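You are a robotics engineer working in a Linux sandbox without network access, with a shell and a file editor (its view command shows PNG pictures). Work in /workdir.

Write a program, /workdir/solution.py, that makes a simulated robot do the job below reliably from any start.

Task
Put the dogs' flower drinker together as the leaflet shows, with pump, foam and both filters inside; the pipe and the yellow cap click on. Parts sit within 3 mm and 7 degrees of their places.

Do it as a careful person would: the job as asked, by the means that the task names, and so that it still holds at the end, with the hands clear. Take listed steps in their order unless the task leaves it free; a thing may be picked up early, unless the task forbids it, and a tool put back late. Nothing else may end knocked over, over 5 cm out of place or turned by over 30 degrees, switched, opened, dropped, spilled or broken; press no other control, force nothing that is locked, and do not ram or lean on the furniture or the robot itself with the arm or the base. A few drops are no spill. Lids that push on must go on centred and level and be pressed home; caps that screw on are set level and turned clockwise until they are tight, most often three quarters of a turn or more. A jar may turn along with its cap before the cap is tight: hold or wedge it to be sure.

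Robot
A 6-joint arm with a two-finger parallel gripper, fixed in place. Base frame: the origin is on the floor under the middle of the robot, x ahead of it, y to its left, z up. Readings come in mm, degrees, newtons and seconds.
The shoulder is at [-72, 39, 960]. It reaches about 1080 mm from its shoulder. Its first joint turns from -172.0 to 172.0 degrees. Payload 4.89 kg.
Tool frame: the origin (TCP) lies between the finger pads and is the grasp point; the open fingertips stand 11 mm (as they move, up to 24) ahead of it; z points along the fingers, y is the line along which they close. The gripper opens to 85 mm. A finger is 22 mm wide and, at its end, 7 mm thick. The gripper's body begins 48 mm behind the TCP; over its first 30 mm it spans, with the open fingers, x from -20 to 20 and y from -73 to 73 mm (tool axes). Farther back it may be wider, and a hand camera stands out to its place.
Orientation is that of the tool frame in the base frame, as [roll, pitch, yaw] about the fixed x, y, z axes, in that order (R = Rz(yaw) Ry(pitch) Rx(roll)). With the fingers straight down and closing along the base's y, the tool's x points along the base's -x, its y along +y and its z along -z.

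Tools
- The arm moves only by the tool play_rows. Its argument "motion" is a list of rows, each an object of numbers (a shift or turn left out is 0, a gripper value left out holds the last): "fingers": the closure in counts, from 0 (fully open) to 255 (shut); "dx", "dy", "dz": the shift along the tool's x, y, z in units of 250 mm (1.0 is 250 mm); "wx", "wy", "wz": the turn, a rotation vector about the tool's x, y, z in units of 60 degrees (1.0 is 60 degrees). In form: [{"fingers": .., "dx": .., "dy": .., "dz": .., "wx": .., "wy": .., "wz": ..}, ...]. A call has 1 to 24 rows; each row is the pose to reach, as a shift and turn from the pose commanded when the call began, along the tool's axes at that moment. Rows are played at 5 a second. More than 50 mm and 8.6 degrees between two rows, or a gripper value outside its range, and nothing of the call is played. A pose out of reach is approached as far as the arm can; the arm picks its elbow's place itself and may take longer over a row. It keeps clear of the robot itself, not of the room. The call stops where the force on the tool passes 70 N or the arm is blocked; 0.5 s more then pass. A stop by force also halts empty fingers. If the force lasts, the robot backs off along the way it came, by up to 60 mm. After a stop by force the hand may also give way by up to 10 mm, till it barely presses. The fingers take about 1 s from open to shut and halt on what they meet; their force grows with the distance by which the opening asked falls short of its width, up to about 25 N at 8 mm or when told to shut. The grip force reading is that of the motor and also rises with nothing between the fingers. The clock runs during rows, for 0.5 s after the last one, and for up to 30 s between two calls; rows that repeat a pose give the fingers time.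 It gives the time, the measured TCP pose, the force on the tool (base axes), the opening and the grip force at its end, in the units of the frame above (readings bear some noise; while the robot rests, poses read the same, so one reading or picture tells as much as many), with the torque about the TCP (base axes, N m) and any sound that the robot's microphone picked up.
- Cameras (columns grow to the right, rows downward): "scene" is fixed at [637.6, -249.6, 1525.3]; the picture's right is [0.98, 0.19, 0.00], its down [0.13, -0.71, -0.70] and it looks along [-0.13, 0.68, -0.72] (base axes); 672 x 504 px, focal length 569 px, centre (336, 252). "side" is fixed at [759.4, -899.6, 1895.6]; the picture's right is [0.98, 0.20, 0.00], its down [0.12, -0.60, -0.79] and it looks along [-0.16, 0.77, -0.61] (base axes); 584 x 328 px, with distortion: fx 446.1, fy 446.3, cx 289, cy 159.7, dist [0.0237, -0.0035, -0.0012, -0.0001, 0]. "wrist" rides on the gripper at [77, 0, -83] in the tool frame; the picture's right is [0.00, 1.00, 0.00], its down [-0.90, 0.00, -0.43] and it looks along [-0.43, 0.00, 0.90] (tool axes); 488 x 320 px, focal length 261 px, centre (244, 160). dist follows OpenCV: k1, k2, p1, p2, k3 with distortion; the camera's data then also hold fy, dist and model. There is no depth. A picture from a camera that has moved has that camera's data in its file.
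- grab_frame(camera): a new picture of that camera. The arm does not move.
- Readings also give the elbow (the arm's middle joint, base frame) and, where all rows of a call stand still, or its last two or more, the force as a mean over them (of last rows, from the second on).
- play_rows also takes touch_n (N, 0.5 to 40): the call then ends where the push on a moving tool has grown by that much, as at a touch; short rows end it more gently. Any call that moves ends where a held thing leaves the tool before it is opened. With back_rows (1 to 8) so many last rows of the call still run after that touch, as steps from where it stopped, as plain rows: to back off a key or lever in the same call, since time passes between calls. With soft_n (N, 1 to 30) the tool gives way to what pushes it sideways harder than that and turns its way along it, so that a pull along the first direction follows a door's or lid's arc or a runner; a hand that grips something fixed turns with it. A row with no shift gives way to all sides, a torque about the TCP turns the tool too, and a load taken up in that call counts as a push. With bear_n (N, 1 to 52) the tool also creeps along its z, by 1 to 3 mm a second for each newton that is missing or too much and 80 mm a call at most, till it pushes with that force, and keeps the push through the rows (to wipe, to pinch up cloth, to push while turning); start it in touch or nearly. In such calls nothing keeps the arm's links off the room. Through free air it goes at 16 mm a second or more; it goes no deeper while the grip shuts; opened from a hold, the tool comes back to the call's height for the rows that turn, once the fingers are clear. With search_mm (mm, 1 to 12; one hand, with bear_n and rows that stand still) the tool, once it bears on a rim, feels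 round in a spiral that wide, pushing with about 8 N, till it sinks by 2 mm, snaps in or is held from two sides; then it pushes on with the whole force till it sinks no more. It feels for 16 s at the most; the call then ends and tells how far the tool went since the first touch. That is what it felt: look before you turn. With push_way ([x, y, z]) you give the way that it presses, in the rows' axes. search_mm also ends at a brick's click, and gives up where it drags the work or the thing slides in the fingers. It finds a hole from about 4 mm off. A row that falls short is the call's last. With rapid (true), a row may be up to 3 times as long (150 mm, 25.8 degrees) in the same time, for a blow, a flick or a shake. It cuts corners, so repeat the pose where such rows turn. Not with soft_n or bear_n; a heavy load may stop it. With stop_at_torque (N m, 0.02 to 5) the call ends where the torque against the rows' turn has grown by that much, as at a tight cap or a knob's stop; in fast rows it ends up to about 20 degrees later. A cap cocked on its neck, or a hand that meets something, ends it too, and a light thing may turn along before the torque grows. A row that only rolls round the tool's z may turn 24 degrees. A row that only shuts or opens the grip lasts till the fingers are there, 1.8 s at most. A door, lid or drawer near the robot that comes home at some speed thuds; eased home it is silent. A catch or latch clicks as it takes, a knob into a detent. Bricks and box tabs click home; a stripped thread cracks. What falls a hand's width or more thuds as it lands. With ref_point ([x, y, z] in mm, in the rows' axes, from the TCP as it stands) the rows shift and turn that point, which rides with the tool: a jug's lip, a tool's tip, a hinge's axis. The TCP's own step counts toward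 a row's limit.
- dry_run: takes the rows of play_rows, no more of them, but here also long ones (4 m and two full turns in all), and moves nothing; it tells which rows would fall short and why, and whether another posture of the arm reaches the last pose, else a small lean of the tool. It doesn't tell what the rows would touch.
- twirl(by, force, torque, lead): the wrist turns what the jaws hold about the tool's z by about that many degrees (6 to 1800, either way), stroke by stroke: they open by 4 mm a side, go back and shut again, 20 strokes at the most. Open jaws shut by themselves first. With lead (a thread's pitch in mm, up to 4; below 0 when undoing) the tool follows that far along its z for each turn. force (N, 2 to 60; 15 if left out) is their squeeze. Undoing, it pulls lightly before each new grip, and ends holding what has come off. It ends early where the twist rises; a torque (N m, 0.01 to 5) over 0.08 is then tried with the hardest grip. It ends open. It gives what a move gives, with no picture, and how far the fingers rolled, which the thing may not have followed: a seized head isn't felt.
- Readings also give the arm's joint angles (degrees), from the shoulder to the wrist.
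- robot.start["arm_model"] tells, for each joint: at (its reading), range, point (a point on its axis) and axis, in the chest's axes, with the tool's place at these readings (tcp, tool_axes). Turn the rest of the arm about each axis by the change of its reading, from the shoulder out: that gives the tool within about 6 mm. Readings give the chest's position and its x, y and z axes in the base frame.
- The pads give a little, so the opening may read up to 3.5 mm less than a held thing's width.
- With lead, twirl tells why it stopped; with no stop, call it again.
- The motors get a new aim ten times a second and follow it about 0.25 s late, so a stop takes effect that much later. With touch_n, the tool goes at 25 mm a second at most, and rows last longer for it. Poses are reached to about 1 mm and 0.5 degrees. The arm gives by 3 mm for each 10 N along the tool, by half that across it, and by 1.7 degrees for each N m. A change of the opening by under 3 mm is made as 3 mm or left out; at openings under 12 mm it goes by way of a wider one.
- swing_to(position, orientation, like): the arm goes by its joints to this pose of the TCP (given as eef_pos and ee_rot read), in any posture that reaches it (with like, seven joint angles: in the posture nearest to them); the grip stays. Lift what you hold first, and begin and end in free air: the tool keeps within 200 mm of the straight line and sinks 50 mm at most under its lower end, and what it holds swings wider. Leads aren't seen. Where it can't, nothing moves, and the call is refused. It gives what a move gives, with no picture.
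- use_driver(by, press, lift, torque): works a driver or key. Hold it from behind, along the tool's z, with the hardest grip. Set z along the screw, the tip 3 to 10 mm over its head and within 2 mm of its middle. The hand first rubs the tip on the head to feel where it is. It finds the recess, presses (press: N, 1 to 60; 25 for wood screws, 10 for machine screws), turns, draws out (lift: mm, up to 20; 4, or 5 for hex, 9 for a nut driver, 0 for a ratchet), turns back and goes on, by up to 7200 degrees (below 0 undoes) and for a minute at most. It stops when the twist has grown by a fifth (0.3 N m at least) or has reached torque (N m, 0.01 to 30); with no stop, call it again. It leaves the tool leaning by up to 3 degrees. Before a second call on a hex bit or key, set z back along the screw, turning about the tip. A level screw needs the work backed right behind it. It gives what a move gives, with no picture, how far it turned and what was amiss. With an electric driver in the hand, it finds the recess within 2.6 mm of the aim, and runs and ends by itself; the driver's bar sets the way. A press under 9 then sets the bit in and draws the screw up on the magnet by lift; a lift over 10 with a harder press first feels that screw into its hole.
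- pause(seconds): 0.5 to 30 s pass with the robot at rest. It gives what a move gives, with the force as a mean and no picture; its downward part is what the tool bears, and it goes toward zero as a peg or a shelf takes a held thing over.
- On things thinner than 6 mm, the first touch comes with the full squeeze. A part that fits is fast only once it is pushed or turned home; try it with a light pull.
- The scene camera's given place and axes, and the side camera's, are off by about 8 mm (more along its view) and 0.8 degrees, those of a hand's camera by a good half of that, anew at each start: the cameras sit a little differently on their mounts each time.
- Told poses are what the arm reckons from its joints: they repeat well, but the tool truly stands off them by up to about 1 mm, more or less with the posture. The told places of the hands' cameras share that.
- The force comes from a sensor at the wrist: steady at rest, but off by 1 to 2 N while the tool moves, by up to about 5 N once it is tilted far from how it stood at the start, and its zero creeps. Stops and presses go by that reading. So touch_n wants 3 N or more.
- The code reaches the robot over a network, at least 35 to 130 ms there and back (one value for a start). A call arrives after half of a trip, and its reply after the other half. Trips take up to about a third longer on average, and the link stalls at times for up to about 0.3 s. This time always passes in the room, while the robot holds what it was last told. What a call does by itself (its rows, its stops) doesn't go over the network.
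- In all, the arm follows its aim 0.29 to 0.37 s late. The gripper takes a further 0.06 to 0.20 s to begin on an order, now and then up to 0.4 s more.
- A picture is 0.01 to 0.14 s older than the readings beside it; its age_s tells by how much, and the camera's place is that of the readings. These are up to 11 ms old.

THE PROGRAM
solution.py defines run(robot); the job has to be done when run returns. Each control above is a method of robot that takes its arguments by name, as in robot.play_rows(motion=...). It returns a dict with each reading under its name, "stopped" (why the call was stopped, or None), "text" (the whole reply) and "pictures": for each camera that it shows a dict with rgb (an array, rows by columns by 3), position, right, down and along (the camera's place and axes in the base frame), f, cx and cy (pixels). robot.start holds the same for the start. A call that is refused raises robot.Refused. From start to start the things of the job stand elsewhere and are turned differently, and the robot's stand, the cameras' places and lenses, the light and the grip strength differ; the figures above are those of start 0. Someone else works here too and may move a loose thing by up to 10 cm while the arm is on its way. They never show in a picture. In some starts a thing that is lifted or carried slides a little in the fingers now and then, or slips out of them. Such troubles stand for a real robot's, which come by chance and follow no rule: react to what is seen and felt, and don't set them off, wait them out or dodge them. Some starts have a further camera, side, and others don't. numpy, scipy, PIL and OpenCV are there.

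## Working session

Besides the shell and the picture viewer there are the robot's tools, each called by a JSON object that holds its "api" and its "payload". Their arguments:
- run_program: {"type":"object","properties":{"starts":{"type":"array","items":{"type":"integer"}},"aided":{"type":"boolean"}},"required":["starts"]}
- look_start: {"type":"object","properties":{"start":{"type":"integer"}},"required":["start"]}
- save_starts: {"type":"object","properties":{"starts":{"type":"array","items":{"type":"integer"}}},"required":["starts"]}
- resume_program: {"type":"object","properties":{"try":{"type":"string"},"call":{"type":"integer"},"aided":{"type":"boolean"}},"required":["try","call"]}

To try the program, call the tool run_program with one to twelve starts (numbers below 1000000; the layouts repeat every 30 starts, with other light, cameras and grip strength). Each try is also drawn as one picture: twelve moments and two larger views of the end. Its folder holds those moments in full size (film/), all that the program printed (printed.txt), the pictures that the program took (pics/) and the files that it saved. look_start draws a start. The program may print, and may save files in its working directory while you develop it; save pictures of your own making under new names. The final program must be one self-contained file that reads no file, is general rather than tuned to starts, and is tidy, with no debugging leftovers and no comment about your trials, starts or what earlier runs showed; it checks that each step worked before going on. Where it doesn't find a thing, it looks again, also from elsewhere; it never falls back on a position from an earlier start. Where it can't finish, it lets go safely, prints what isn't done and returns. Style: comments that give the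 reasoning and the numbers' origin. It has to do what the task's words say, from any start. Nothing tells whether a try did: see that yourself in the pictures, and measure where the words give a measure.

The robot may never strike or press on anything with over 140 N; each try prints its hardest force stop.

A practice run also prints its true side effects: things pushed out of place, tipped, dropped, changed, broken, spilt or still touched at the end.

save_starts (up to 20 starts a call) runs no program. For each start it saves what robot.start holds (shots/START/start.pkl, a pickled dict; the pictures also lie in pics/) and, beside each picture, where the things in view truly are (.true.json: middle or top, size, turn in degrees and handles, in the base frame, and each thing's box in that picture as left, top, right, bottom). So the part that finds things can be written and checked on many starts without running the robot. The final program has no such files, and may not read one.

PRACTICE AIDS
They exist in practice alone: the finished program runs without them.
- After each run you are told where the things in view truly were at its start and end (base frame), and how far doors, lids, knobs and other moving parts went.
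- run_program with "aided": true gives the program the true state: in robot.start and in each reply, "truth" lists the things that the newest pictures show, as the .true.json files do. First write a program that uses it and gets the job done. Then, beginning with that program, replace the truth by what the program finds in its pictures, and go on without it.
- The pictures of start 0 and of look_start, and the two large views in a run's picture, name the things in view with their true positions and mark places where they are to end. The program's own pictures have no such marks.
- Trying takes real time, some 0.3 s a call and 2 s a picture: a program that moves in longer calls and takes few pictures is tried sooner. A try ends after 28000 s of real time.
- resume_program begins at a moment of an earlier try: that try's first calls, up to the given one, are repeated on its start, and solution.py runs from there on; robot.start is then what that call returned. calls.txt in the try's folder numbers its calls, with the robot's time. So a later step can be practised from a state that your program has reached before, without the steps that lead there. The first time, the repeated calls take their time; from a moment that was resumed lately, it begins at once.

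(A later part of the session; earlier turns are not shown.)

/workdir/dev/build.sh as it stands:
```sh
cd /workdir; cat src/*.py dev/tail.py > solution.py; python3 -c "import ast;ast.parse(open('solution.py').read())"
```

```bash
cd /workdir; cat src/60_bench.py
```

```text
# ------------------------------------------------------------------------------------------------
# The bench: what stands where, and how the robot finds that out
# ------------------------------------------------------------------------------------------------

POCKETED = (FOAM, PUMP, FILTER)     # all other parts are centred by the pipe
SURE, LIKELY = 0.7, 0.56            # merits: shadows and corners may reach the lower, and half hidden parts no more


class Part:
    def __init__(self, shape, x=0.0, z=0.0):
        self.shape, self.seat = shape, pose((x, 0, z))      # its place in the basin's frame
        self.fitted = shape is BASIN
        self.clicks, self.clicked = shape in (PIPE, CAP), False
        self.T = None           # where it lies before it is fitted, if that is known
        self.trace = None       # where to look for it first


def normal(shape, T):
    """Of all the poses that look like T, the one nearest to one of the shape's rests."""
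    poses = T @ shape.likes
    return poses[(poses[:, 2, :3] @ np.array(shape.rests)[:, 2, :3].T).max(1).argmax()]


def rest_number(shape, T):
    return int(np.argmax([T[2, :3] @ rest[2, :3] for rest in shape.rests]))


def levelled(shape, T, height):
    """The nearest pose in which a part rests on a level floor at that height."""
    rest = shape.rests[rest_number(shape, T)]
    turn = T[:3, :3] @ rest[:3, :3].T
    yaw = np.degrees(np.arctan2(turn[1, 0] - turn[0, 1], turn[0, 0] + turn[1, 1]))
    return pose((*apply(T, shape.middle)[:2], height), yaw) @ rest


def askew(shape):
    """Poses of a part that leans on something, close enough together for a fit to bridge."""
    if shape is PIPE:
        return [shape.grounded(pose(pitch=pitch)) for pitch in (30, 50, 72, 112, 132, 152)]
    return [shape.grounded(pose(pitch=pitch, roll=roll) @ rest) for rest in shape.rests
            for pitch, roll in ((20, 0), (-20, 0), (0, 20), (0, -20))]


class Bench:
    def __init__(self, robot, arm, parts):
        self.robot, self.arm, self.parts = robot, arm, parts
        self.cameras = {name: Camera() for name in robot.start["pictures"]}
        self.table = 740.0      # a table's usual height, until it is measured
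        self.basin = self.centre = None
        self.trays, self.rims, self.fixtures = [], [], []

    def place_of(self, part):
        return self.basin @ part.seat if part.fitted and self.basin is not None else part.T

    def others(self, part):
        """All parts but one, the basin among them, as far as their places are known."""
        return [other for other in self.parts if other is not part and self.place_of(other) is not None]

    def solids(self, parts):
        return [s for part in parts for s in placed_solids(part.shape.solids, self.place_of(part))]

    def things(self, but=None):
        return self.solids(self.others(but))

    def obstacles(self, but=None):
        return self.things(but) + self.rims + self.fixtures + [solid((0, 0, 1, self.table))]

    def floor(self, point):
        """The height of what lies under a point: the table, a tray's floor, or the drinker's lowest open floor."""
        depth = {BASIN: FLOOR, PAN: POCKET_FLOOR, DECK: DECK_TOP}[self.lid().shape]
        floors = [(T, TRAY.size[:2] / 2, TRAY_FLOOR) for T in self.trays] + [(self.basin, (82, 57), depth)]
        under = [z for T, halves, z in floors if (abs(apply(inverse(T), point)[:2]) < halves).all()]
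        return self.table + max(under, default=0)

    def summit(self):
        """The height of the drinker as far as it is built."""
        return self.table + max(p.seat[2, 3] + p.shape.size[2] for p in self.parts if p.fitted)

    def snap(self, name="wrist"):
        fingers = placed_solids(finger_solids(self.arm.opening), self.arm.T) if name == "wrist" else ()
        return Picture(self.robot.grab_frame(camera=name)["pictures"][name], self.cameras[name], fingers)

    def view(self, point, distance, turn=0.0, lean=-22.0):
        """A hand picture of a point, from the pose nearest to the wanted one that is in reach and free.

        The camera is tilted by 25 degrees, so it looks about straight down at the usual lean."""
        heading, solids = self.arm.kinematics.azimuth(point) + turn, self.obstacles()
        body = np.vstack([finger_points(OPEN), BODY])
        changes = itertools.product((0, 30, 60, 120), (0, -30, 30, -60, 60, -turn), (0, 8, -8, 16, -16, 26, 38, 50))
        for farther, aside, more in sorted(changes, key=lambda c: c[0] + abs(c[1]) / 2 + 2 * abs(c[2])):
            T = hand((0, 0, 0), heading + aside, lean + more)
            T = shifted(T, point - apply(T, LENS + (distance + farther) * SIGHT))
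            if clearance(apply(T, body), solids) > 25 and all(self.arm.reaches(raised(T, h), solids) for h in (0, 20)):
                self.arm.travel(T, solids, opening=OPEN)
                return self.snap()
        raise Failed("no view of that place is in reach")

    # ---- The basin ----

    def balance(self, picture):
        """Sets a camera's colours more exactly, by the table top round the basin."""
        ring = apply(self.basin, oblong(115, 90, 0, spacing=20)[:, :3])
        pixels = picture.project(ring[~hidden(ring, picture.place[:3, 3], self.things() + picture.fingers)])
        if picture.inside(pixels).sum() > 8:
            picture.balance(picture.soft[picture.index(pixels[picture.inside(pixels)])])

    def overviews(self):
        """Pictures of the whole table: by the fixed cameras, then by the hand from high up."""
        yield from (self.snap(name) for name in ("scene", "side") if name in self.cameras)
        kinematics = self.arm.kinematics
        for turn in (-40, -70, -10, 20):
            point = kinematics.points[0] + 650 * towards(kinematics.azimuth(kinematics.tool[:3, 3]) + turn)
            yield self.view(np.r_[point[:2], self.table], 520, lean=-10)

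    def find_basin(self):
        """The basin and the leaflet behind it, to about 25 mm."""
        for picture in self.overviews():
            eye, sight = picture.place[:3, 3], picture.place[:3, 2]
            middle = pose(eye + sight * (self.table - eye[2]) / sight[2])
            best = best_of(detect(picture, BASIN, middle, 650, spread=np.array([20, 20, 10, 1, 1, 10])))
            debug("basin", self.parts[0], best)
            if best.merit > 0.6:
                break
        else:
            raise Failed("the basin was not found")
        self.basin = pose(best.T[:3, 3], bearing(best.T[:3, 0]))
        if self.centre is not None:
            return
        self.centre = self.basin[:3, 3]
        azimuth = self.arm.kinematics.azimuth(self.centre)
        behind = pose(self.centre + 260 * towards(azimuth), azimuth)
        best = best_of(detect(picture, LEAFLET, behind, 250, spread=np.array([30, 30, 5, 1, 1, 10]), swing=45))
        debug("leaflet", None, best)
        # Unseen, it is given all the room behind the basin.
        for T in [best.T] if best.support > 0.6 else [behind @ pose((-60, aside, 0)) for aside in (-150, 150)]:
            self.fixtures += placed_solids(LEAFLET.solids, T)

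    def calibrate(self, first_turn):
        """The hand camera's true mount and the basin's true place, from views all round the basin."""
        camera, pictures, matches = self.cameras["wrist"], [], []
        camera.correction = np.eye(4)
        free, tilted = np.array([50, 50, 20, 0.01, 0.01, 20]), np.array([20, 20, 10, 1, 1, 10])
        for turn, lean, distance in ((first_turn, -15, 330), (90, -22, 210), (140, 0, 250), (0, 22, 210),
                                     (-90, -22, 210), (-140, 0, 250)):
            picture = self.view(apply(self.basin, BASIN.middle), distance, turn, lean)
            if pictures:
                best = best_of(detect(picture, BASIN, self.basin, 25, spread=tilted, swing=5, count=4))
            else:
                best = best_of(s for rise in (-16, 0, 16)
                               for s in detect(picture, BASIN, raised(self.basin, rise), 150, spread=tilted, count=4))
            debug("calibrate", self.parts[0], best)
            if best.merit < 0.55:
                raise Failed("the basin is not where it was")
            if not pictures:
                self.basin = pose(best.T[:3, 3], bearing(best.T[:3, 0]))
                self.balance(picture)
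            pictures.append(picture)
            matches.append(match(picture, BASIN, best.T, (), 1.5))
            for scale in (5, 0.5):
                self.basin = adjust(matches, self.basin, self.basin, free, pose(self.basin[:3, 3]), scale, camera)
        self.basin = fit(BASIN, self.basin, pictures, free, reaches=(1.5, 1.5, 1.5), camera=camera).T
        debug("calibrated", self.parts[0], Sighting(self.basin), [round(float(fit(BASIN, self.basin, [p], reaches=()).support), 2) for p in pictures], to_twist(camera.correction))
        if min(fit(BASIN, self.basin, [p], reaches=()).support for p in pictures) < 0.7:
            raise Failed("the views of the basin do not agree")
        self.table = self.basin[2, 3]

    def take_bearings(self):
        for number, turn in enumerate((0, 40, -40, 80, -80)):
            if number % 2 == 0:
                self.find_basin()
            try:
                return self.calibrate(turn)
            except Failed as failure:
                print(f"Looking again: {failure}.")
        raise Failed("the basin's place could not be measured")

    def lid(self):
        """The topmost of basin, pan and deck: its edges show where the drinker stands."""
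        return [p for p in self.parts if p.fitted and p.shape in (BASIN, PAN, DECK)][-1]

    def follow(self, pictures, covers=(), guess=None):
        """Brings the drinker's place up to date; False if the pictures show that it is not there."""
        lid = self.lid()
        place = self.place_of(lid) if guess is None else guess
        solids = [s for p in self.parts if p.fitted and p is not lid
                  for s in placed_solids(p.shape.solids, place @ inverse(lid.seat) @ p.seat)]
        sighting = track(lid.shape, place, pictures, solids + list(covers))
        debug("follow", lid, sighting, to_twist(inverse(self.place_of(lid)) @ sighting.T))
        if sighting.share > 0.3 and sighting.support > 0.55:
            # The deck turns freely on the pipe, so it tells the basin's turn only when all has been moved.
            stayed = lid.shape is DECK and gap(sighting.T, self.place_of(lid))[0] < 5
            self.basin = pose((*sighting.T[:2, 3], self.table), bearing((self.basin if stayed else sighting.T)[:3, 0]))
        # The less of it is in view, the more a patch of glare counts.
        return sighting.support > min(0.55, 2 * sighting.share) or sighting.share < 0.15

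    def refind_drinker(self):
        """Looks for the drinker from farther and farther away, after it has been moved."""
        lid = self.lid()
        for distance, turn in ((300, 0), (420, 0), (420, 90), (420, -90)):
            picture = self.view(self.place_of(lid)[:3, 3], distance, turn, -10)
            best = best_of(detect(picture, lid.shape, self.place_of(lid), 160))
            debug("refind", lid, best)
            if best.merit > 0.55 and self.follow([picture], guess=aligned(lid.shape, best.T, self.place_of(lid))):
                if self.follow([self.view(self.place_of(lid)[:3, 3], 230)]):
                    return
        raise Failed("the drinker was not found again")

    # ---- The loose parts ----

    def plausible(self, part, T, pictures):
        """No thing lies inside another or in the floor, and an upright pump shows its label."""
        shape, slack = part.shape, 3 if len(pictures) > 1 else 7     # one picture tells depth poorly
        edges, middle = apply(T, shape.edges[:, :3]), apply(T, [shape.middle])
        lowest = edges[edges[:, 2].argmin()]
        if lowest[2] < self.floor(lowest) - slack:
            return False
        bored = shape in (PAN, DECK, RING, CAP)     # the pipe goes through their middles
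        firm = self.solids(other for other in self.others(part) if other.fitted) + self.fixtures
        if clearance(edges if bored else np.vstack([edges, middle]), firm) < -4.5:
            return False
        # A loose neighbour may have been knocked aside, so only a deep overlap counts.
        for other in (other for other in self.others(part) if not other.fitted):
            if min(clearance(middle, self.solids([other])),
                   clearance(apply(other.T, [other.shape.middle]), placed_solids(shape.solids, T))) < -1.9:
                return False
        return shape is not PUMP or tilt(T) > 45 or label_contrast(pictures[0], T) > 1.45

    def stands_out(self, part, T, picture):
        """0 to 1: how far a part's colour ends at its outline, and is not just that of its twin."""
        shape = part.shape
        _, pixels, normals, _ = picture.edges_of(shape, T, self.things(part))
        if shape.colour in ("white", "steel") or len(pixels) < 10:      # too much else is grey
            return 1.0
        step = picture.inward(shape, T, pixels, normals)
        twins = self.solids(other for other in self.others(part) if other.shape.colour == shape.colour)
        outline = ~picture.covers(placed_solids(shape.solids, T), pixels - step)
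        inner, outer = pixels + 2 * step, (pixels - 2.5 * step)[outline]
        outer = outer[~picture.covers(twins + picture.fingers, outer)]
        # Shaded steel and white pass for black too, but are lighter than a black part beside them.
        lightest = np.percentile(picture.soft[picture.index(inner)][:, 1], 75)
        spilt = picture.shows(shape.pure_colour, outer) & (picture.soft[picture.index(outer)][:, 1] < 1.3 * lightest)
        return (1 - 0.8 * spilt.sum() / max(len(outer), 10)) * min(1.0, 2.5 * (1 - picture.covers(twins, inner).mean()))

    def sift(self, part, sightings, pictures):
        """The sightings of a part that can be true, the best first. In doubt it has not tumbled."""
        kept = [s for s in sightings if s.merit > 0.3 and self.plausible(part, s.T, pictures)]
        for sighting in kept:
            sighting.merit *= np.mean([self.stands_out(part, sighting.T, picture) for picture in pictures])
            if rest_number(part.shape, normal(part.shape, sighting.T)):
                sighting.merit *= 0.85 if part.shape is PUMP else 0.95
        return sorted(kept, key=lambda s: -s.merit)

    def spot(self, part, picture, place, radius, postures, spread=ROUGH, count=6):
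        """Sightings of a part in these postures, within `radius` of a place and at its height."""
        things = self.things(part)
        found = [s for posture in postures
                 for s in detect(picture, part.shape, shifted(posture, place), radius, things, spread, count=count)]
        return self.sift(part, found, [picture])

    def on_floor(self, point):
        return np.r_[point[:2], self.table + TRAY_FLOOR]

    def beside(self, side):
        """About the middle of the tray to the basin's left (1) or right (-1)."""
        azimuth = self.arm.kinematics.azimuth(self.centre)
        return self.on_floor(self.centre + 300 * towards(azimuth + 90 * side) - 40 * towards(azimuth))

    def survey(self):
        """Looks at the trays on both sides of the basin, and notes all parts that show."""
        views = [(self.view(self.beside(side), 430, -20 * side, -15), self.beside(side)) for side in (-1, 1)]
        for part in sorted(self.parts[1:], key=lambda p: -p.shape.size.prod()):
            best = best_of(s for view in views for s in self.spot(part, *view, 280, part.shape.rests[:1], count=8))
            if best.merit > 0.6:
                part.T = best.T
            debug("survey", part, best)
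        across = self.arm.kinematics.azimuth(self.centre) - 90
        for (picture, place), pegs in zip(views, ([], [PEG])):
            guess = pose((*place[:2], self.table), across)
            best = best_of(detect(picture, TRAY, guess, 180, self.things(), swing=45))
            if best.support < 0.7:
                best = best_of([best, *detect(self.view(place, 540, 0, -10), TRAY, guess, 220, self.things())])
            if best.support > 0.5:
                self.trays.append(best.T)
                self.rims += placed_solids(TRAY.solids[:4] + pegs, best.T)
                self.fixtures += placed_solids(TRAY.solids[4:], best.T)
            debug("tray", None, best)

    def close_view(self, shape, point, turn=0.0, lean=-22.0):
        return self.view(point, 170 + shape.reach / 2, turn, lean)

    def confirm(self, part, picture):
        """The sighting of a part close to where it is thought to lie."""
        found = detect(picture, part.shape, part.T, 10, self.things(part), LEANING, swing=12, count=3)
        return best_of(s for s in found if self.plausible(part, s.T, [picture]))

    def examine(self, part, rough, least=SURE):
        """Finds out how a part lies near a rough pose, from two sides. Returns the pictures, or None."""
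        shape, things = part.shape, self.things(part)
        middle = apply(rough, shape.middle)
        place = np.r_[middle[:2], max(self.floor(middle), apply(rough, shape.points)[:, 2].min())]
        above = self.close_view(shape, middle)
        guesses = self.spot(part, above, place, 45, shape.rests, LOOSE, 3)
        if best_of(guesses).merit < 0.9:
            guesses += self.spot(part, above, place, 45, askew(shape), LOOSE, 3)
        debug("examine above", part, best_of(guesses))
        if best_of(guesses).merit < 0.45:
            return None
        pictures = [above, self.close_view(shape, apply(best_of(guesses).T, shape.middle), 90, 5)]
        # The first picture leaves open how far down its line of sight the part lies.
        found = [fit(shape, raised(s.T, rise), pictures, LOOSE, things, (10, 6, 4, 2.5, 1.5))
                 for s in sorted(guesses, key=lambda s: -s.merit)[:12] for rise in (-14, 0, 14, 28)]
        best = best_of(self.sift(part, found, pictures))
        debug("examine", part, best)
        if best.merit < least:
            return None
        part.T = best.T
        return pictures

    def search(self, part, views, least):
        """Looks for a part round its trace, then all over the table, in each view (turn and distance)."""
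        shape, drinker = part.shape, self.basin[:3, 3]
        places = [self.beside(1), self.beside(-1), self.on_floor(drinker)]
        if part.trace is not None:
            places = [self.on_floor(part.trace)] + sorted(places, key=lambda p: np.linalg.norm(p - part.trace))
        tried = []
        for (turn, distance), place in itertools.product(views, places):
            picture = self.view(place, distance, turn, -10)
            self.refresh_others(part, picture, place)
            found = self.spot(part, picture, place, 300, shape.rests[:1])
            if best_of(found).merit < 0.85:
                found += self.spot(part, picture, place, 300, shape.rests[1:] + askew(shape), LOOSE, 2)
            for height in (20, 50, 74, 102):    # it may lie in the drinker or on it
                if best_of(found).merit < 0.85 and self.table + height < self.summit():
                    level = drinker + (0, 0, height)
                    found += self.spot(part, picture, level, 110, shape.rests + askew(shape), LOOSE, 2)
            for _ in range(2):
                best = best_of(s for s in found if s.merit > 0.85
                               or all(np.linalg.norm(apply(s.T, shape.middle)[:2] - p) > 20 for p in tried))
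                debug("search", part, best)
                if best.merit < 0.45:
                    break
                pictures = self.examine(part, best.T, least)
                if pictures:
                    return pictures
                tried.append(apply(best.T, shape.middle)[:2])
                found.remove(best)
        return None

    def locate(self, part):
        """Finds a loose part and checks on its neighbours. Returns the close pictures that show it."""
        shape, pictures = part.shape, None
        if part.T is not None:
            part.trace = apply(part.T, shape.middle)
            pictures = [self.close_view(shape, part.trace)]
            best = self.confirm(part, pictures[0])
            debug("close", part, best)
            part.T = best.T if best.merit > 0.75 else None
            if part.T is None:
                best = best_of([best, *self.spot(part, pictures[0], self.on_floor(part.trace), 140, shape.rests[:1])])
                pictures = self.examine(part, best.T) if best.merit > 0.45 else None
        if not pictures:
            pictures = (self.search(part, ((0, 380), (70, 300)), SURE)
                        or self.search(part, ((0, 380), (-70, 450), (140, 380)), LIKELY))
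            if not pictures:
                raise Missing(f"the {shape.name} was not found")
            # If it fell, it may have moved the drinker.
            if not self.follow(pictures, placed_solids(shape.solids, part.T)):
                self.refind_drinker()
        part.T, part.trace = normal(shape, part.T), apply(part.T, shape.middle)
        self.refresh_others(part, pictures[0], part.trace)
        return pictures

    def refresh_others(self, part, picture, centre):
        for other in self.parts:
            if other is not part and not other.fitted:
                self.refresh(other, picture, centre)

    def refresh(self, part, picture, centre):
        """Brings a part's place up to date, as far as a picture taken for another part shows it."""
        if part.T is not None:
            seen = fit(part.shape, part.T, [picture], ROUGH, self.things(part), (5, 3, 2, 1.5))
            if seen.merit > 0.6:
                part.T = seen.T
            if seen.support > 0.5 or seen.share < 0.6:
                return
            part.trace = apply(part.T, part.shape.middle)
        best = best_of(self.spot(part, picture, self.on_floor(centre), 150, part.shape.rests[:1]))
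        debug("refresh", part, best)
        part.T = best.T if best.merit > 0.7 else None

    def settle(self, part, earlier, last):
        """Fixes a loose part's pose from close pictures; the last one has the say on where it lies."""
        shape, things = part.shape, self.things(part)
        free = fit(shape, part.T, [*earlier, last], LEANING, things, (4, 3, 2, 1.5))
        flat = levelled(shape, free.T, self.floor(free.T[:3, 3]))
        sighting, rested = (fit(shape, T, [last], LEVEL, things, (4, 3, 2, 1.5)) for T in (free.T, flat))
        if mismatch(shape, flat, free.T) < 2.5 + 0.04 * shape.reach and rested.support > sighting.support - 0.15:
            sighting = rested
        debug("settle", part, sighting, "free %.2f" % free.support, to_twist(inverse(flat) @ free.T), sighting is rested)
        if sighting.support < 0.5 or mismatch(shape, sighting.T, part.T) > 8:
            raise Failed(f"the {shape.name} has moved")
        part.T = aligned(shape, sighting.T, part.T)

    # ---- The fitted parts ----

    def misfit(self, part):
        """Whether a part lies off its seat, and whether it is turned against it."""
        shape, seat = part.shape, self.basin @ part.seat
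        off = to_twist(inverse(seat @ pose(shape.middle)) @ aligned(shape, part.T, seat) @ pose(shape.middle))
        # Parts must sit within 3 mm and 7 degrees, and a picture is good to 1 mm and 2 degrees. The
        # pipe centres pan and deck: if they seem to be aside, the whole drinker has shifted.
        aside, lean = (6, 1.5) if shape in (PAN, DECK) else (2.5, 5)
        high = 4.5 if part.clicks else 2.5      # the click takes the last 2 mm
        if part.clicked:                        # then it is either home or has come off again
            aside, high, lean = 8, 8, 20
        return np.hypot(*off[:2]) > aside or abs(off[2]) > high or np.hypot(*off[3:5]) > lean, abs(off[5]) > 4

    def seat_views(self, part):
        """Pictures of a part's seat: from where the hand is, from straight above and, of a pocket, from its side."""
        part.T = self.basin @ part.seat
        middle = apply(part.T, part.shape.middle)
        pictures = [self.snap(), self.view(middle, 200)]
        if part.shape in POCKETED:
            across = wrap(bearing(self.basin[:3, 1]) - self.arm.kinematics.azimuth(middle), 180)
            pictures.append(self.view(middle, 200, across, 5))
        return pictures

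    def check(self, part, pictures):
        """Whether the pictures show the part in its seat; if not, where they show it is noted."""
        shape = part.shape
        if shape not in (PAN, DECK):
            self.follow(pictures, placed_solids(shape.solids, self.basin @ part.seat))
        seat = self.basin @ part.seat
        things, reaches = self.things(part), (5, 3, 2, 1.5)
        sighting = fit(FLUSH_FILTER if shape is FILTER else shape, seat, pictures, LEANING, things, reaches)
        if shape in POCKETED:
            # With one edge caught on its pocket's rim, a part looks much the same from above.
            caught = [seat @ pose((0, 0, 4.5), 0, *slant) for slant in ((14, 0), (-14, 0), (0, 14), (0, -14))]
            rival = best_of(fit(shape, T, pictures, LOOSE, things, reaches) for T in caught)
            debug("rival", part, rival, to_twist(inverse(seat) @ aligned(shape, rival.T, seat)))
            sighting = rival if rival.support > sighting.support + 0.08 else sighting
        debug("seated", part, sighting, to_twist(inverse(seat) @ aligned(shape, sighting.T, seat)))
        part.T, part.trace = sighting.T, seat[:3, 3]
        return sighting.merit > 0.55 and not any(self.misfit(part))
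```

```bash
cd /workdir; cat src/70_fitter.py; cat dev/tail.py
```

```text
# ------------------------------------------------------------------------------------------------
# Taking and fitting parts
# ------------------------------------------------------------------------------------------------

class Grasp:
    """A way to hold a part: the tool's pose in the part's frame, with the fingertips' middle at `tips`."""

    def __init__(self, tips, heading, lean, width, cost=0.0, frame=np.eye(4), play=5.0):
        self.width, self.cost = width, cost
        self.gape = width + 2 * play        # the opening when the fingers come down or let go
        self.T = frame @ hand(tips, heading, lean) @ pose((0, 0, -tip_ahead(width)))


def pipe_grasps():
    """Given for the pipe as it lies, with x along it; `roll` goes round it, for one that leans or stands."""
    grasps = []
    for roll in range(0, 360, 20):
        frame, cost = pose(yaw=roll) @ pose(pitch=-90), abs(wrap(roll)) / 2
        # A hand that leans by 45 degrees over the lying pipe leans the other way when the pipe stands.
        # The pads' lowest corners, 11 mm off their middle, come 5.5 mm under the pipe's axis.
        grasps += [Grasp((along, 0, 11 * np.sin(np.radians(lean)) - 5.5), 0, -lean, 14,
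                         cost + abs(lean - 45) / 3 + abs(along - 48) / 3, frame)
                   for lean in (45, 37, 53) for along in (48, 40, 56)]
        # These only serve to move it: by the tube, or by the collar where a wall is close.
        holds = ((36, 5, 14, 10), (56, 4.5, 14, 15), (6, 7, 20.8, 15), (66, 4.5, 14, 25),
                 (6, 1.5, 20.8, 30), (-1, 1.5, 20.8, 35), (13, 1.5, 20.8, 35))
        grasps += [Grasp((along, 0, -depth), heading, lean, width, cost + more + abs(lean - 3), frame, 3.5)
                   for heading in (0, 180) for lean in (3, -15, 20, -35, 40) for along, depth, width, more in holds
                   if cost < 25]
    return grasps


def top_grasps(shape):
    """From above and as deep as can be, since parts slide by some 5 mm. The hand leans, grips higher
    or grips off the middle only where it is short of reach or room."""
    around, block_sides = range(0, 360, 15), (0, -9, 9)
    # Headings with their width and cost; heights of the fingertips over the part's underside; offsets.
    ways, lows, offsets = {
        PUMP: ([((0, 180), 36, 0), ((90, 270), 48, 30)], (12.5, 20), block_sides),
        FOAM: ([((0, 180), 36, 0), ((90, 270), 40, 30)], (12.5, 18), block_sides),
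        FILTER: ([((0, 180), 50, 0), ((90, 270), 40, 20)], (4, 6, 8.5), block_sides),
        PAN: ([(around, 32, 0)], (22,), (0,)),
        DECK: ([(around, 44, 0)], (7,), (0,)),
        RING: ([(np.arange(22.5, 360, 45), 57, 0)], (2.5,), (0,)),
        CAP: ([(around, 23.2, 0)], (3,), (0,))}[shape]
    return [Grasp(aside * towards(heading) + (0, 0, low + 11 * abs(np.sin(np.radians(lean)))), heading, lean, width,
                  cost + 4 * (low - lows[0]) + 3 * abs(aside) + abs(lean) + 6 * (5 - play), play=play)
            for headings, width, cost in ways for heading in headings for low in lows for aside in offsets
            for lean in (0, 10, -10, 20, -20) for play in (5, 2.5)]


def turning_grasps(shape):
    """From all round a closing axis, for a part that has fallen over: at a slant, they turn it by a quarter."""
    # Heading and width. The frame stands for the part; rolled, it gives a grip on its top and underside.
    upright = pose(shape.middle)
    rolled = pose(shape.middle - (10 * (shape is PUMP), 0, 0), roll=90)     # beside the pump's outlet
    axes = {PUMP: [(0, 36, upright), (90, 48, upright), (0, 30, rolled)],
            FOAM: [(0, 36, upright), (90, 40, upright), (0, 30, rolled)],
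            FILTER: [(0, 50, upright), (90, 40, upright), (0, 14, rolled)],
            RING: [(22.5, 57, upright)], CAP: [(0, 23.2, upright)]}
    return [Grasp(apply(hand((0, 0, 0), heading + back, lean), (0, 0, deep)), heading + back, lean, width,
                  40 + abs(wrap(lean, 90)) / 9 + 2 * (9 - deep) + 6 * (5 - play), frame, play)
            for heading, width, frame in axes.get(shape, ()) for back in (0, 180) for deep in (9, 4, 1, -3, -8)
            for lean in (-135, -125, -90, -55, -45, -35, 0, 35, 45, 55, 90, 125, 135, 180) for play in (5, 2.5)
            if lean or frame is rolled]


class Hold:
    """A part in the fingers."""

    def __init__(self, part, grasp, T):
        self.part, self.grasp = part, grasp
        self.T = T              # its pose in the tool frame
        self.origin = part.T    # where it was taken from

    @property
    def points(self):
        return apply(self.T, self.part.shape.points[::2])


# How a part may shift between the pads, in the tool's axes; a round one may also roll.
SLID = np.array([6, 1, 6, 1, 8, 1])
ROLLED = np.array([6, 1, 6, 1, 8, 5])
UNMOVED = np.array([1, 1, 0.5, 0.3, 0.3, 0.3])
# From how high over its seat a part may be let go. A filter ends flush, so the fingers cannot follow it down.
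FALL = {FILTER: 12, RING: 4, CAP: 4}


class Fitter:
    def __init__(self, arm, bench):
        self.arm, self.bench, self.hold = arm, bench, None
        self.grasps = {shape: pipe_grasps() if shape is PIPE else top_grasps(shape) + turning_grasps(shape)
                       for shape in (part.shape for part in bench.parts[1:])}

    # ---- Planning ----

    def room(self, T, grasp, solids):
        """The room round the hand at a pose and on its way down. The body, sampled coarsely, wants 8 mm more."""
        fingers = np.vstack([finger_points(grasp.width), finger_points(grasp.gape)])
        filled = solids + placed_solids([slab(90, 65, 0, RIM, 16)], self.bench.basin)   # only fingers go into the basin
        return min(min(clearance(apply(at, fingers), solids, 5), clearance(apply(at, BODY), filled, 13) - 8)
                   for at in (T, backed_off(T, 15), backed_off(T, 45)))

    def awkward(self, T):
        """The camera is best on the robot's side of the hand; opposite, the last joint's range ends."""
        return (wrap(bearing(-T[:3, 0]) - self.arm.kinematics.azimuth(T[:3, 3])) / 60) ** 2

    def stop_for(self, T, grasp, solids, fall=0):
        """How far over a pose, up to `fall`, the hand has to stop; None if it cannot work there."""
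        if T[2, 2] > -0.45 or self.room(raised(T, fall), grasp, solids) < 0.2:
            return None
        if not all(self.arm.reaches(raised(T, rise), solids) for rise in (fall, 100)):
            return None
        return next(rise for rise in range(fall + 1) if self.room(raised(T, rise), grasp, solids) >= 0.2)

    def options(self, part, lying):
        """The grasps that work on a part that lies so, the best first."""
        solids, things = self.bench.obstacles(part), self.bench.things(part)
        ends, tight = [lying] + [self.bench.basin @ part.seat] * (len(part.shape.likes) == 1), []
        for grasp in sorted(self.grasps[part.shape], key=lambda g: g.cost + sum(self.awkward(T @ g.T) for T in ends)):
            if self.stop_for(lying @ grasp.T, grasp, solids) is not None:
                if self.room(lying @ grasp.T, grasp, things) > 2:
                    yield grasp
                else:
                    tight.append(grasp)
        yield from tight

    def seat_for(self, part, grasp):
        """The handiest of the like poses in which a part may sit that suits a grasp, in the basin's frame."""
        basin, solids, fall = self.bench.basin, self.bench.obstacles(part), FALL.get(part.shape, 0)
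        seats = [part.seat @ pose(yaw=yaw) for yaw in range(0, 360, part.shape.symmetry or 15)]
        seats.sort(key=lambda seat: self.awkward(basin @ seat @ grasp.T))
        return next((s for s in seats if self.stop_for(basin @ s @ grasp.T, grasp, solids, fall) is not None), None)

    def direct(self, part, lying):
        """The best grasp that works both where the part lies and at its seat, or None."""
        return next((g for g in self.options(part, lying) if self.seat_for(part, g) is not None), None)

    def free_places(self, part, rest, grasp, near):
        """Poses in the trays where a part held so can be laid down clear of everything, the nearest first."""
        bench, shape = self.bench, part.shape
        others, solids = bench.things(part) + bench.rims, bench.obstacles(part)
        box = skin(*np.c_[shape.middle - shape.size / 2, shape.middle + shape.size / 2].ravel(), 10)
        spots = [apply(tray, (x, y, TRAY_FLOOR)) for tray in bench.trays
                 for x in range(-90, 91, 30) for y in range(-105, 106, 30)]
        for spot in sorted(spots, key=lambda spot: np.linalg.norm(spot - near)):
            for turn in (140, -140, 110, -110, 70, -70, 30, -30):
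                T = pose(spot, self.arm.kinematics.azimuth(spot) + turn) @ rest
                footprint = apply(T, box) * (1, 1, 0) + (0, 0, spot[2] + 3)
                if (clearance(footprint, others) > min(22, 1000 / shape.reach)
                        and self.stop_for(T @ grasp.T, grasp, solids, 4) is not None):
                    yield T

    def detour(self, part, lying, must_turn=False):
        """A grasp for a part that lies so and a free place for it, where it lies handier; or None."""
        shape = part.shape
        now = rest_number(shape, lying)
        for number, rest in enumerate(shape.rests[:now + (not must_turn)]):
            suited = (g for g in self.options(part, lying) if (rest @ g.T)[2, 2] < -0.45)
            for grasp in itertools.islice(suited, 6):
                for T in itertools.islice(self.free_places(part, rest, grasp, lying[:3, 3]), 30):
                    # Unless it is turned over now, there has to be a way on from the new place.
                    if 0 < number < now or self.direct(part, T) or self.detour(part, T, must_turn=True):
                        return grasp, T
        return None

    # ---- Handling ----

    def take(self, part, grasp, pictures):
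        """Grips a part that the pictures show."""
        arm, bench, shape = self.arm, self.bench, part.shape
        hover = 45 + shape.size[2] * (shape is not PIPE)
        while clearance(apply(backed_off(part.T @ grasp.T, hover), finger_points(OPEN)), bench.obstacles()) < 20:
            hover += 10
        arm.travel(backed_off(part.T @ grasp.T, hover), bench.obstacles(), opening=OPEN)
        bench.settle(part, pictures, bench.snap())
        goal = part.T @ grasp.T
        arm.move([backed_off(goal, hover - 8)] * 4, grasp.gape)
        if arm.lower(goal, 5):
            if arm.T[2, 3] > goal[2, 3] + 1.5:
                grasp.cost += 12
                raise Failed(f"the fingers met something at the {shape.name}")
            arm.rise(0.6)
        arm.grip(grasp.width - 10)      # the full squeeze comes 8 mm under a thing's width
        debug("grip", part, None, arm.opening, hand_angles(goal), arm.T[:3, 3] - goal[:3, 3], grasp.cost)
        # On the springy foam the fingers may chatter, which would shake it out.
        steady = shape is not FOAM or arm.steady()
        if not (steady and arm.holds and -(10 if shape in (FOAM, PIPE) else 4) < arm.opening - grasp.width < 2.5):
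            grasp.cost += 3 * steady
            arm.grip(grasp.gape)
            raise Failed(f"the fingers got no good hold of the {shape.name}")
        self.hold = Hold(part, grasp, inverse(arm.T) @ part.T)
        part.T, part.clicked = None, False

    def carry(self, goal):
        """Lifts the held part, straight up at first, and takes it to a pose."""
        arm, hold = self.arm, self.hold
        if clearance(apply(arm.T, hold.points), self.bench.obstacles()) < 10:
            arm.rise(25)
        arm.travel(goal @ inverse(hold.T), self.bench.obstacles(), hold.points)
        self.assure_hold()

    def assure_hold(self):
        if not self.arm.holds:
            raise Failed(f"the {self.hold.part.shape.name} has slipped out")

    def inspect(self, picture):
        """Brings the held part's pose in the fingers up to date."""
        hold, tool = self.hold, self.arm.T
        shape, pads = hold.part.shape, tool @ pose((0, 0, 15))
        spread = ROLLED if shape in (PAN, DECK, RING) else SLID
        if shape is FOAM:
            shape = foam(self.arm.opening)
        # The part is close to the camera, so a small slide takes its edges far: start from many.
        turns = [(0, 0, yaw) for yaw in (-12, -6, 6, 12)] if spread is ROLLED else [(0, -7, 0), (0, 7, 0)]
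        slides = [from_twist(np.r_[x, 0, z, turn])
                  for x in (0, -3, 3) for z in (0, 3, 6) for turn in [(0, 0, 0)] + turns]
        before = inverse(pads) @ tool @ hold.T
        found = [fit(shape, pads @ before, [picture], spread, (), (4, 3, 2, 1.5), pads, T=pads @ slide @ before)
                 for slide in slides]
        firm = fit(shape, pads @ before, [picture], UNMOVED, (), (4, 3, 2, 1.5), pads)

        def credit(sighting):
            """One picture tells depth poorly, so a slide has to earn its belief; upward it is unlikely."""
            slide = to_twist(inverse(pads) @ sighting.T @ inverse(before))
            doubt = np.hypot(slide[0], slide[2]) / 30 + max(0, -slide[2]) / 30 + np.linalg.norm(slide[3:]) / 60
            return sighting.support + sighting.colour / 3 - doubt + 0.04 * (sighting is firm)

        best = max([firm, *found], key=credit)
        debug("held slid", hold.part, best, to_twist(inverse(pads) @ best.T @ inverse(before)), "firm %.2f" % firm.support)
        if best.support < 0.45:
            raise Failed(f"the {shape.name} does not lie in the fingers as it should")
        hold.T = inverse(tool) @ best.T

    def release(self, height):
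        self.arm.grip(self.hold.grasp.gape)
        self.hold.part.trace, self.hold = self.arm.T[:3, 3], None
        self.arm.rise(height)

    def lay_down(self, place):
        arm, hold = self.arm, self.hold
        self.carry(raised(place, 25))
        arm.lower(raised(place @ inverse(hold.T), -4), 3)
        hold.part.T = place
        self.release(45)

    def feel_home(self, goal):
        """Lowers the held part to its goal. The fits have some 0.4 mm of play, so it may have to feel its way.

        Feeling drags the light basin along, so it is tried only twice at any one height."""
        arm, below, stuck_at, widths = self.arm, raised(goal, -7), np.inf, []
        while True:
            touched = arm.lower(below, 6)
            debug("down", self.hold.part, None, to_twist(inverse(goal) @ arm.T), arm.lift, arm.heard, bool(touched))
            self.assure_hold()
            if arm.T[2, 3] < goal[2, 3] + 3:
                return bool(touched) or "snap" in arm.heard
            if arm.T[2, 3] < stuck_at - 2:
                stuck_at, widths = arm.T[2, 3], [2, 3.5]
            if not widths:
                return False
            arm.press(9, 1, search_mm=widths.pop(0))
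            below = raised(arm.aim, below[2, 3] - arm.aim[2, 3])

    def put(self, seat):
        """Carries the held part to its seat, sets it in and lets go."""
        arm, bench, hold = self.arm, self.bench, self.hold
        part, shape = hold.part, hold.part.shape
        hover = bench.summit() + 20 - (bench.basin @ seat)[2, 3]
        for _ in range(2):
            self.carry(raised(bench.basin @ seat, hover))
            picture = bench.snap()
            self.inspect(picture)
            if not bench.follow([picture], placed_solids(shape.solids, arm.T @ hold.T)):
                break
            goal = bench.basin @ seat @ inverse(hold.T)
            fall = self.stop_for(goal, hold.grasp, bench.obstacles(), FALL.get(shape, 0) + 2)
            if fall is None:
                raise Failed(f"the {shape.name} has slid too far in the fingers")
            arm.move(arm.line(arm.aim, raised(goal, hover - 8)))
            arm.heard = ""
            if self.feel_home(raised(goal, fall)):
                if part.clicks and "snap" not in arm.heard:
                    arm.lower(raised(arm.aim, -9), 20)
                    debug("push", part, None, to_twist(inverse(goal) @ arm.T), arm.lift, arm.heard)
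                part.clicked = part.clicks and "snap" in arm.heard
                return self.release(hover)
        self.recover()
        bench.refind_drinker()      # it may have been moved
        raise Failed(f"the {shape.name} did not go home")

    def click(self, part):
        """Presses a part on from above with the shut fingers, where it slid in their grip before it clicked."""
        arm, solids = self.arm, self.bench.obstacles()
        top = apply(part.T, (0, 0, part.shape.size[2]))
        heading = arm.kinematics.azimuth(top)
        goal = hand(top + (0, 0, tip_ahead(0)), heading)
        arm.travel(raised(goal, 25), solids, opening=0)
        arm.heard = ""
        arm.lower(raised(goal, -6), 5)
        for force in (22, 33):      # push fits take up to 30 N
            if "snap" not in arm.heard and arm.T[2, 3] > goal[2, 3] - 5:
                arm.press(force, 2)
                debug("click", part, None, to_twist(inverse(goal) @ arm.T), arm.lift, arm.heard)
        part.clicked = "snap" in arm.heard
        arm.rise(30)

    def straighten(self, part, pictures):
        """Turns a part that sits on the pipe into line, where it is."""
        grasp = next(self.options(part, part.T), None)
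        if grasp is None:
            raise Failed(f"the {part.shape.name} cannot be reached")
        self.take(part, grasp, pictures)
        arm, hold = self.arm, self.hold
        turn = bearing((inverse(hold.origin) @ aligned(part.shape, self.bench.basin, hold.origin))[:3, 0])
        arm.play(arm.line(arm.aim, hold.origin @ pose(yaw=turn) @ inverse(hold.T)))
        self.release(45)

    def shift(self, part, pictures):
        """Lays a part handier. Where neighbours hem it in, the nearest that can be taken makes way."""
        plan = self.detour(part, part.T)
        if plan is None:
            distance = {other: clearance(apply(part.T, part.shape.points), self.bench.solids([other]), 60)
                        for other in self.bench.others(part) if not other.fitted}
            part = next((other for other in sorted(distance, key=distance.get)
                         if distance[other] < 60 and self.detour(other, other.T)), None)
            if part is None:
                raise Failed("no grasp works where it lies")
            pictures = self.bench.locate(part)
            plan = self.detour(part, part.T)
        if plan:
            self.take(part, plan[0], pictures)
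            self.lay_down(plan[1])

    def recover(self):
        """Leaves the hand empty and clear, whatever went wrong."""
        arm, bench, hold = self.arm, self.bench, self.hold
        if hold and arm.holds:
            shape, place = hold.part.shape, hold.origin
            if np.linalg.norm((place - bench.basin)[:2, 3]) < 110:      # not back into the drinker
                rest = shape.rests[rest_number(shape, place)]
                place = next(self.free_places(hold.part, rest, hold.grasp, place[:3, 3]), place)
            return self.lay_down(place)
        if hold:        # the arm stops as soon as a part falls
            self.release(0)
        if clearance(apply(arm.T, finger_points(round(arm.opening))), bench.obstacles()) < 25:
            arm.rise(40)

    def attempt(self, part):
        """Brings a part one step nearer to being fitted."""
        bench, shape = self.bench, part.shape
        pictures = bench.locate(part)
        off, turned = bench.misfit(part)
        if turned and not off and shape in (DECK, RING):
            self.straighten(part, pictures)
        elif off or turned:
            grasp = self.direct(part, part.T)
            if grasp is None:
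                return self.shift(part, pictures)
            seat = self.seat_for(part, grasp)
            self.take(part, grasp, pictures)
            self.put(seat)
        seated = bench.check(part, bench.seat_views(part))
        if seated and part.clicks and not part.clicked:
            self.click(part)
            seated = part.clicked and bench.check(part, bench.seat_views(part))
        if not seated:
            raise Failed(f"the {shape.name} does not sit right")
        part.fitted = True

    def install(self, part):
        troubled = False
        for _ in range(12):
            try:
                if troubled:
                    self.recover()
                troubled = False
                self.attempt(part)
            except Missing:
                raise
            except Failed as failure:
                print(f"Trying again: {failure}.")
                troubled = True
            if part.fitted:
                return
        raise Failed(f"the {part.shape.name} could not be fitted")

    def review(self):
        """Deck and daisy turn freely on the pipe, so the work on top of them may have turned them."""
        bench = self.bench
        for part in (p for p in bench.parts if p.shape in (DECK, RING)):
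            for _ in range(4):
                pictures = bench.seat_views(part)
                part.fitted = bench.check(part, pictures)
                if part.fitted:
                    break
                off, turned = bench.misfit(part)
                if turned and not off:
                    self.straighten(part, pictures)
            else:
                raise Failed(f"the {part.shape.name} does not sit right any more")

    def let_go(self):
        """Sets down what is held and draws the hand back, as far as that can be done."""
        for _ in range(2):
            with contextlib.suppress(Failed):
                self.recover()


def run(robot):
    # In the leaflet's order, each with its seat: along the basin's length, and over the table.
    parts = [Part(BASIN), Part(FOAM, FOAM_X, FLOOR), Part(PUMP, PUMP_X, FLOOR), Part(PIPE, 0, 38), Part(PAN, 0, 54),
             Part(FILTER, -FILTER_X, POCKET_FLOOR), Part(FILTER, FILTER_X, POCKET_FLOOR), Part(DECK, 0, 74),
             Part(RING, 0, 96), Part(CAP, 0, 110)]
    arm = Arm(robot)
    bench = Bench(robot, arm, parts)
    fitter = Fitter(arm, bench)
    try:
        bench.take_bearings()
        bench.survey()
        for part in parts[1:]:
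            fitter.install(part)
        fitter.review()
        print("The drinker is put together.")
    except Failed as failure:
        fitter.let_go()
        print(f"Giving up: {failure}. Not fitted: {', '.join(p.shape.name for p in parts if not p.fitted)}.")


# ---- development only ----
import pickle, time, traceback, os
np.set_printoptions(suppress=True, precision=1, linewidth=200)
_NAMES = {'drinker pump': PUMP, 'filter foam': FOAM, 'filter pan': PAN, 'charcoal filter': FILTER, 'drinking deck': DECK, 'daisy ring': RING, 'riser pipe': PIPE, 'spout cap': CAP, 'drinker parts tray': TRAY, 'drinker basin': BASIN}
_R = None
_OUT = []
_print = print
def print(*a, **k):
    _OUT.append('[%d] !! ' % _R.n + ' '.join(map(str, a))); _print('[%d]' % _R.n, *a, **k)
def debug(what, part, s, *more):
    out = '[%d] %s %s' % (_R.n, what, part.shape.name if part else '')
    if s is not None and s.T is not None:
        out += ' m%.2f s%.2f c%.2f v%.2f' % (s.merit, s.support, s.colour, s.share)
        if part is not None:
            c = apply(s.T, part.shape.middle); out += ' at %s' % c
            ts = [t for t in _R.truth or [] if _NAMES.get(t['name']) is part.shape]
            if ts:
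                t = min(ts, key=lambda t: np.linalg.norm(c - t['centre'])); out += ' err %s tilt %d/%.0f' % (c - t['centre'], t['tilt'], tilt(s.T))
    _OUT.append(' '.join(map(str, (out, *more))))
def _pack(r):
    r = dict(r)
    if r.get('pictures'):
        r['pictures'] = {k: dict(v, rgb=cv2.imencode('.png', np.asarray(v['rgb']))[1]) for k, v in r['pictures'].items()}
    return r
_P_DROP = 0
_ONLY = None
def _inject(s, name, k):
    import sys
    if not _P_DROP or name != 'play_rows' or type(s.r).__name__ == 'Fake': return False
    f, names, part = sys._getframe(), [], None
    while f:
        names.append(f.f_code.co_name)
        if f.f_code.co_name == 'put': part = f.f_locals.get('part')
        f = f.f_back
    rows = k['motion']
    if 'fingers' in rows[0]: s.fingers = rows[0]['fingers']
    if 'rng' not in s.__dict__: s.rng = np.random.default_rng(int(abs(np.asarray(s.start['pictures']['scene']['rgb'], float).sum())) + _SEED); s.drops = {}
    if part is None or 'recover' in names or 'release' in names or 'press' in names or 'refind_drinker' in names or s.drops.get(id(part), 0) >= 1: return False
    if _ONLY and part.shape.name not in _ONLY: return False
    hit = np.flatnonzero(s.rng.random(len(rows)) < _P_DROP * (0.4 if 'touch_n' in k else 1))
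    if not len(hit): return False
    i = int(hit[0]); s.drops[id(part)] = s.drops.get(id(part), 0) + 1
    rows = rows[:i + 3]
    rows += [dict(rows[-1]) for _ in range(min(2, 24 - len(rows)))]
    rows[i]['fingers'] = max(0, s.fingers - 70); k['motion'] = rows
    _OUT.append('[%d] ======== INJECT %s row %d of %s' % (s.n, part.shape.name, i, 'lower' if 'touch_n' in k else 'travel' if 'travel' in names else 'other'))
    return True
_SEED = 0
class _Logger:
    def __init__(s, robot):
        s.r, s.start, s.Refused, s.n = robot, robot.start, robot.Refused, 0
        s.log, s.truth = [('start', {}, _pack(robot.start))], robot.start.get('truth')
    def __getattr__(s, name):
        def call(**k):
            s.n += 1
            if type(s.r).__name__ != 'Fake' and (s.n > 520 or time.process_time() > 750): raise RuntimeError('dev budget used up')
            inject = _inject(s, name, k)
            try: r = getattr(s.r, name)(**k)
            except s.Refused as e:
                s.log.append((name, k, {'refused': str(e)})); raise
            if inject: r = dict(r, stopped='INJECTED: the held thing left the tool')
            s.log.append((name, k, _pack(r)))
            if r.get('stopped') and 'as much as was asked' not in r['stopped'] and 'it sank' not in r['stopped'] or r.get('heard') and r['heard'] != 'snap': _OUT.append('[%d] >> %s | %s' % (s.n, (r.get('stopped') or '')[:60], r.get('heard')))
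            if r.get('truth') and name == 'grab_frame': s.truth = r['truth']
            return r
        return call
_run = run
def run(robot):
    global _R
    _R = _Logger(robot); t = time.process_time()
    try: _run(_R)
    except Exception: print(traceback.format_exc()[-700:])
    print('cpu %.0f calls %d' % (time.process_time() - t, _R.n))
    open('debug.txt', 'w').write('\n'.join(_OUT) + '\n')
    pickle.dump(_R.log, open('log.pkl', 'wb'))
```

```bash
cd /workdir; sh dev/build.sh
```

```text
(no output)
```

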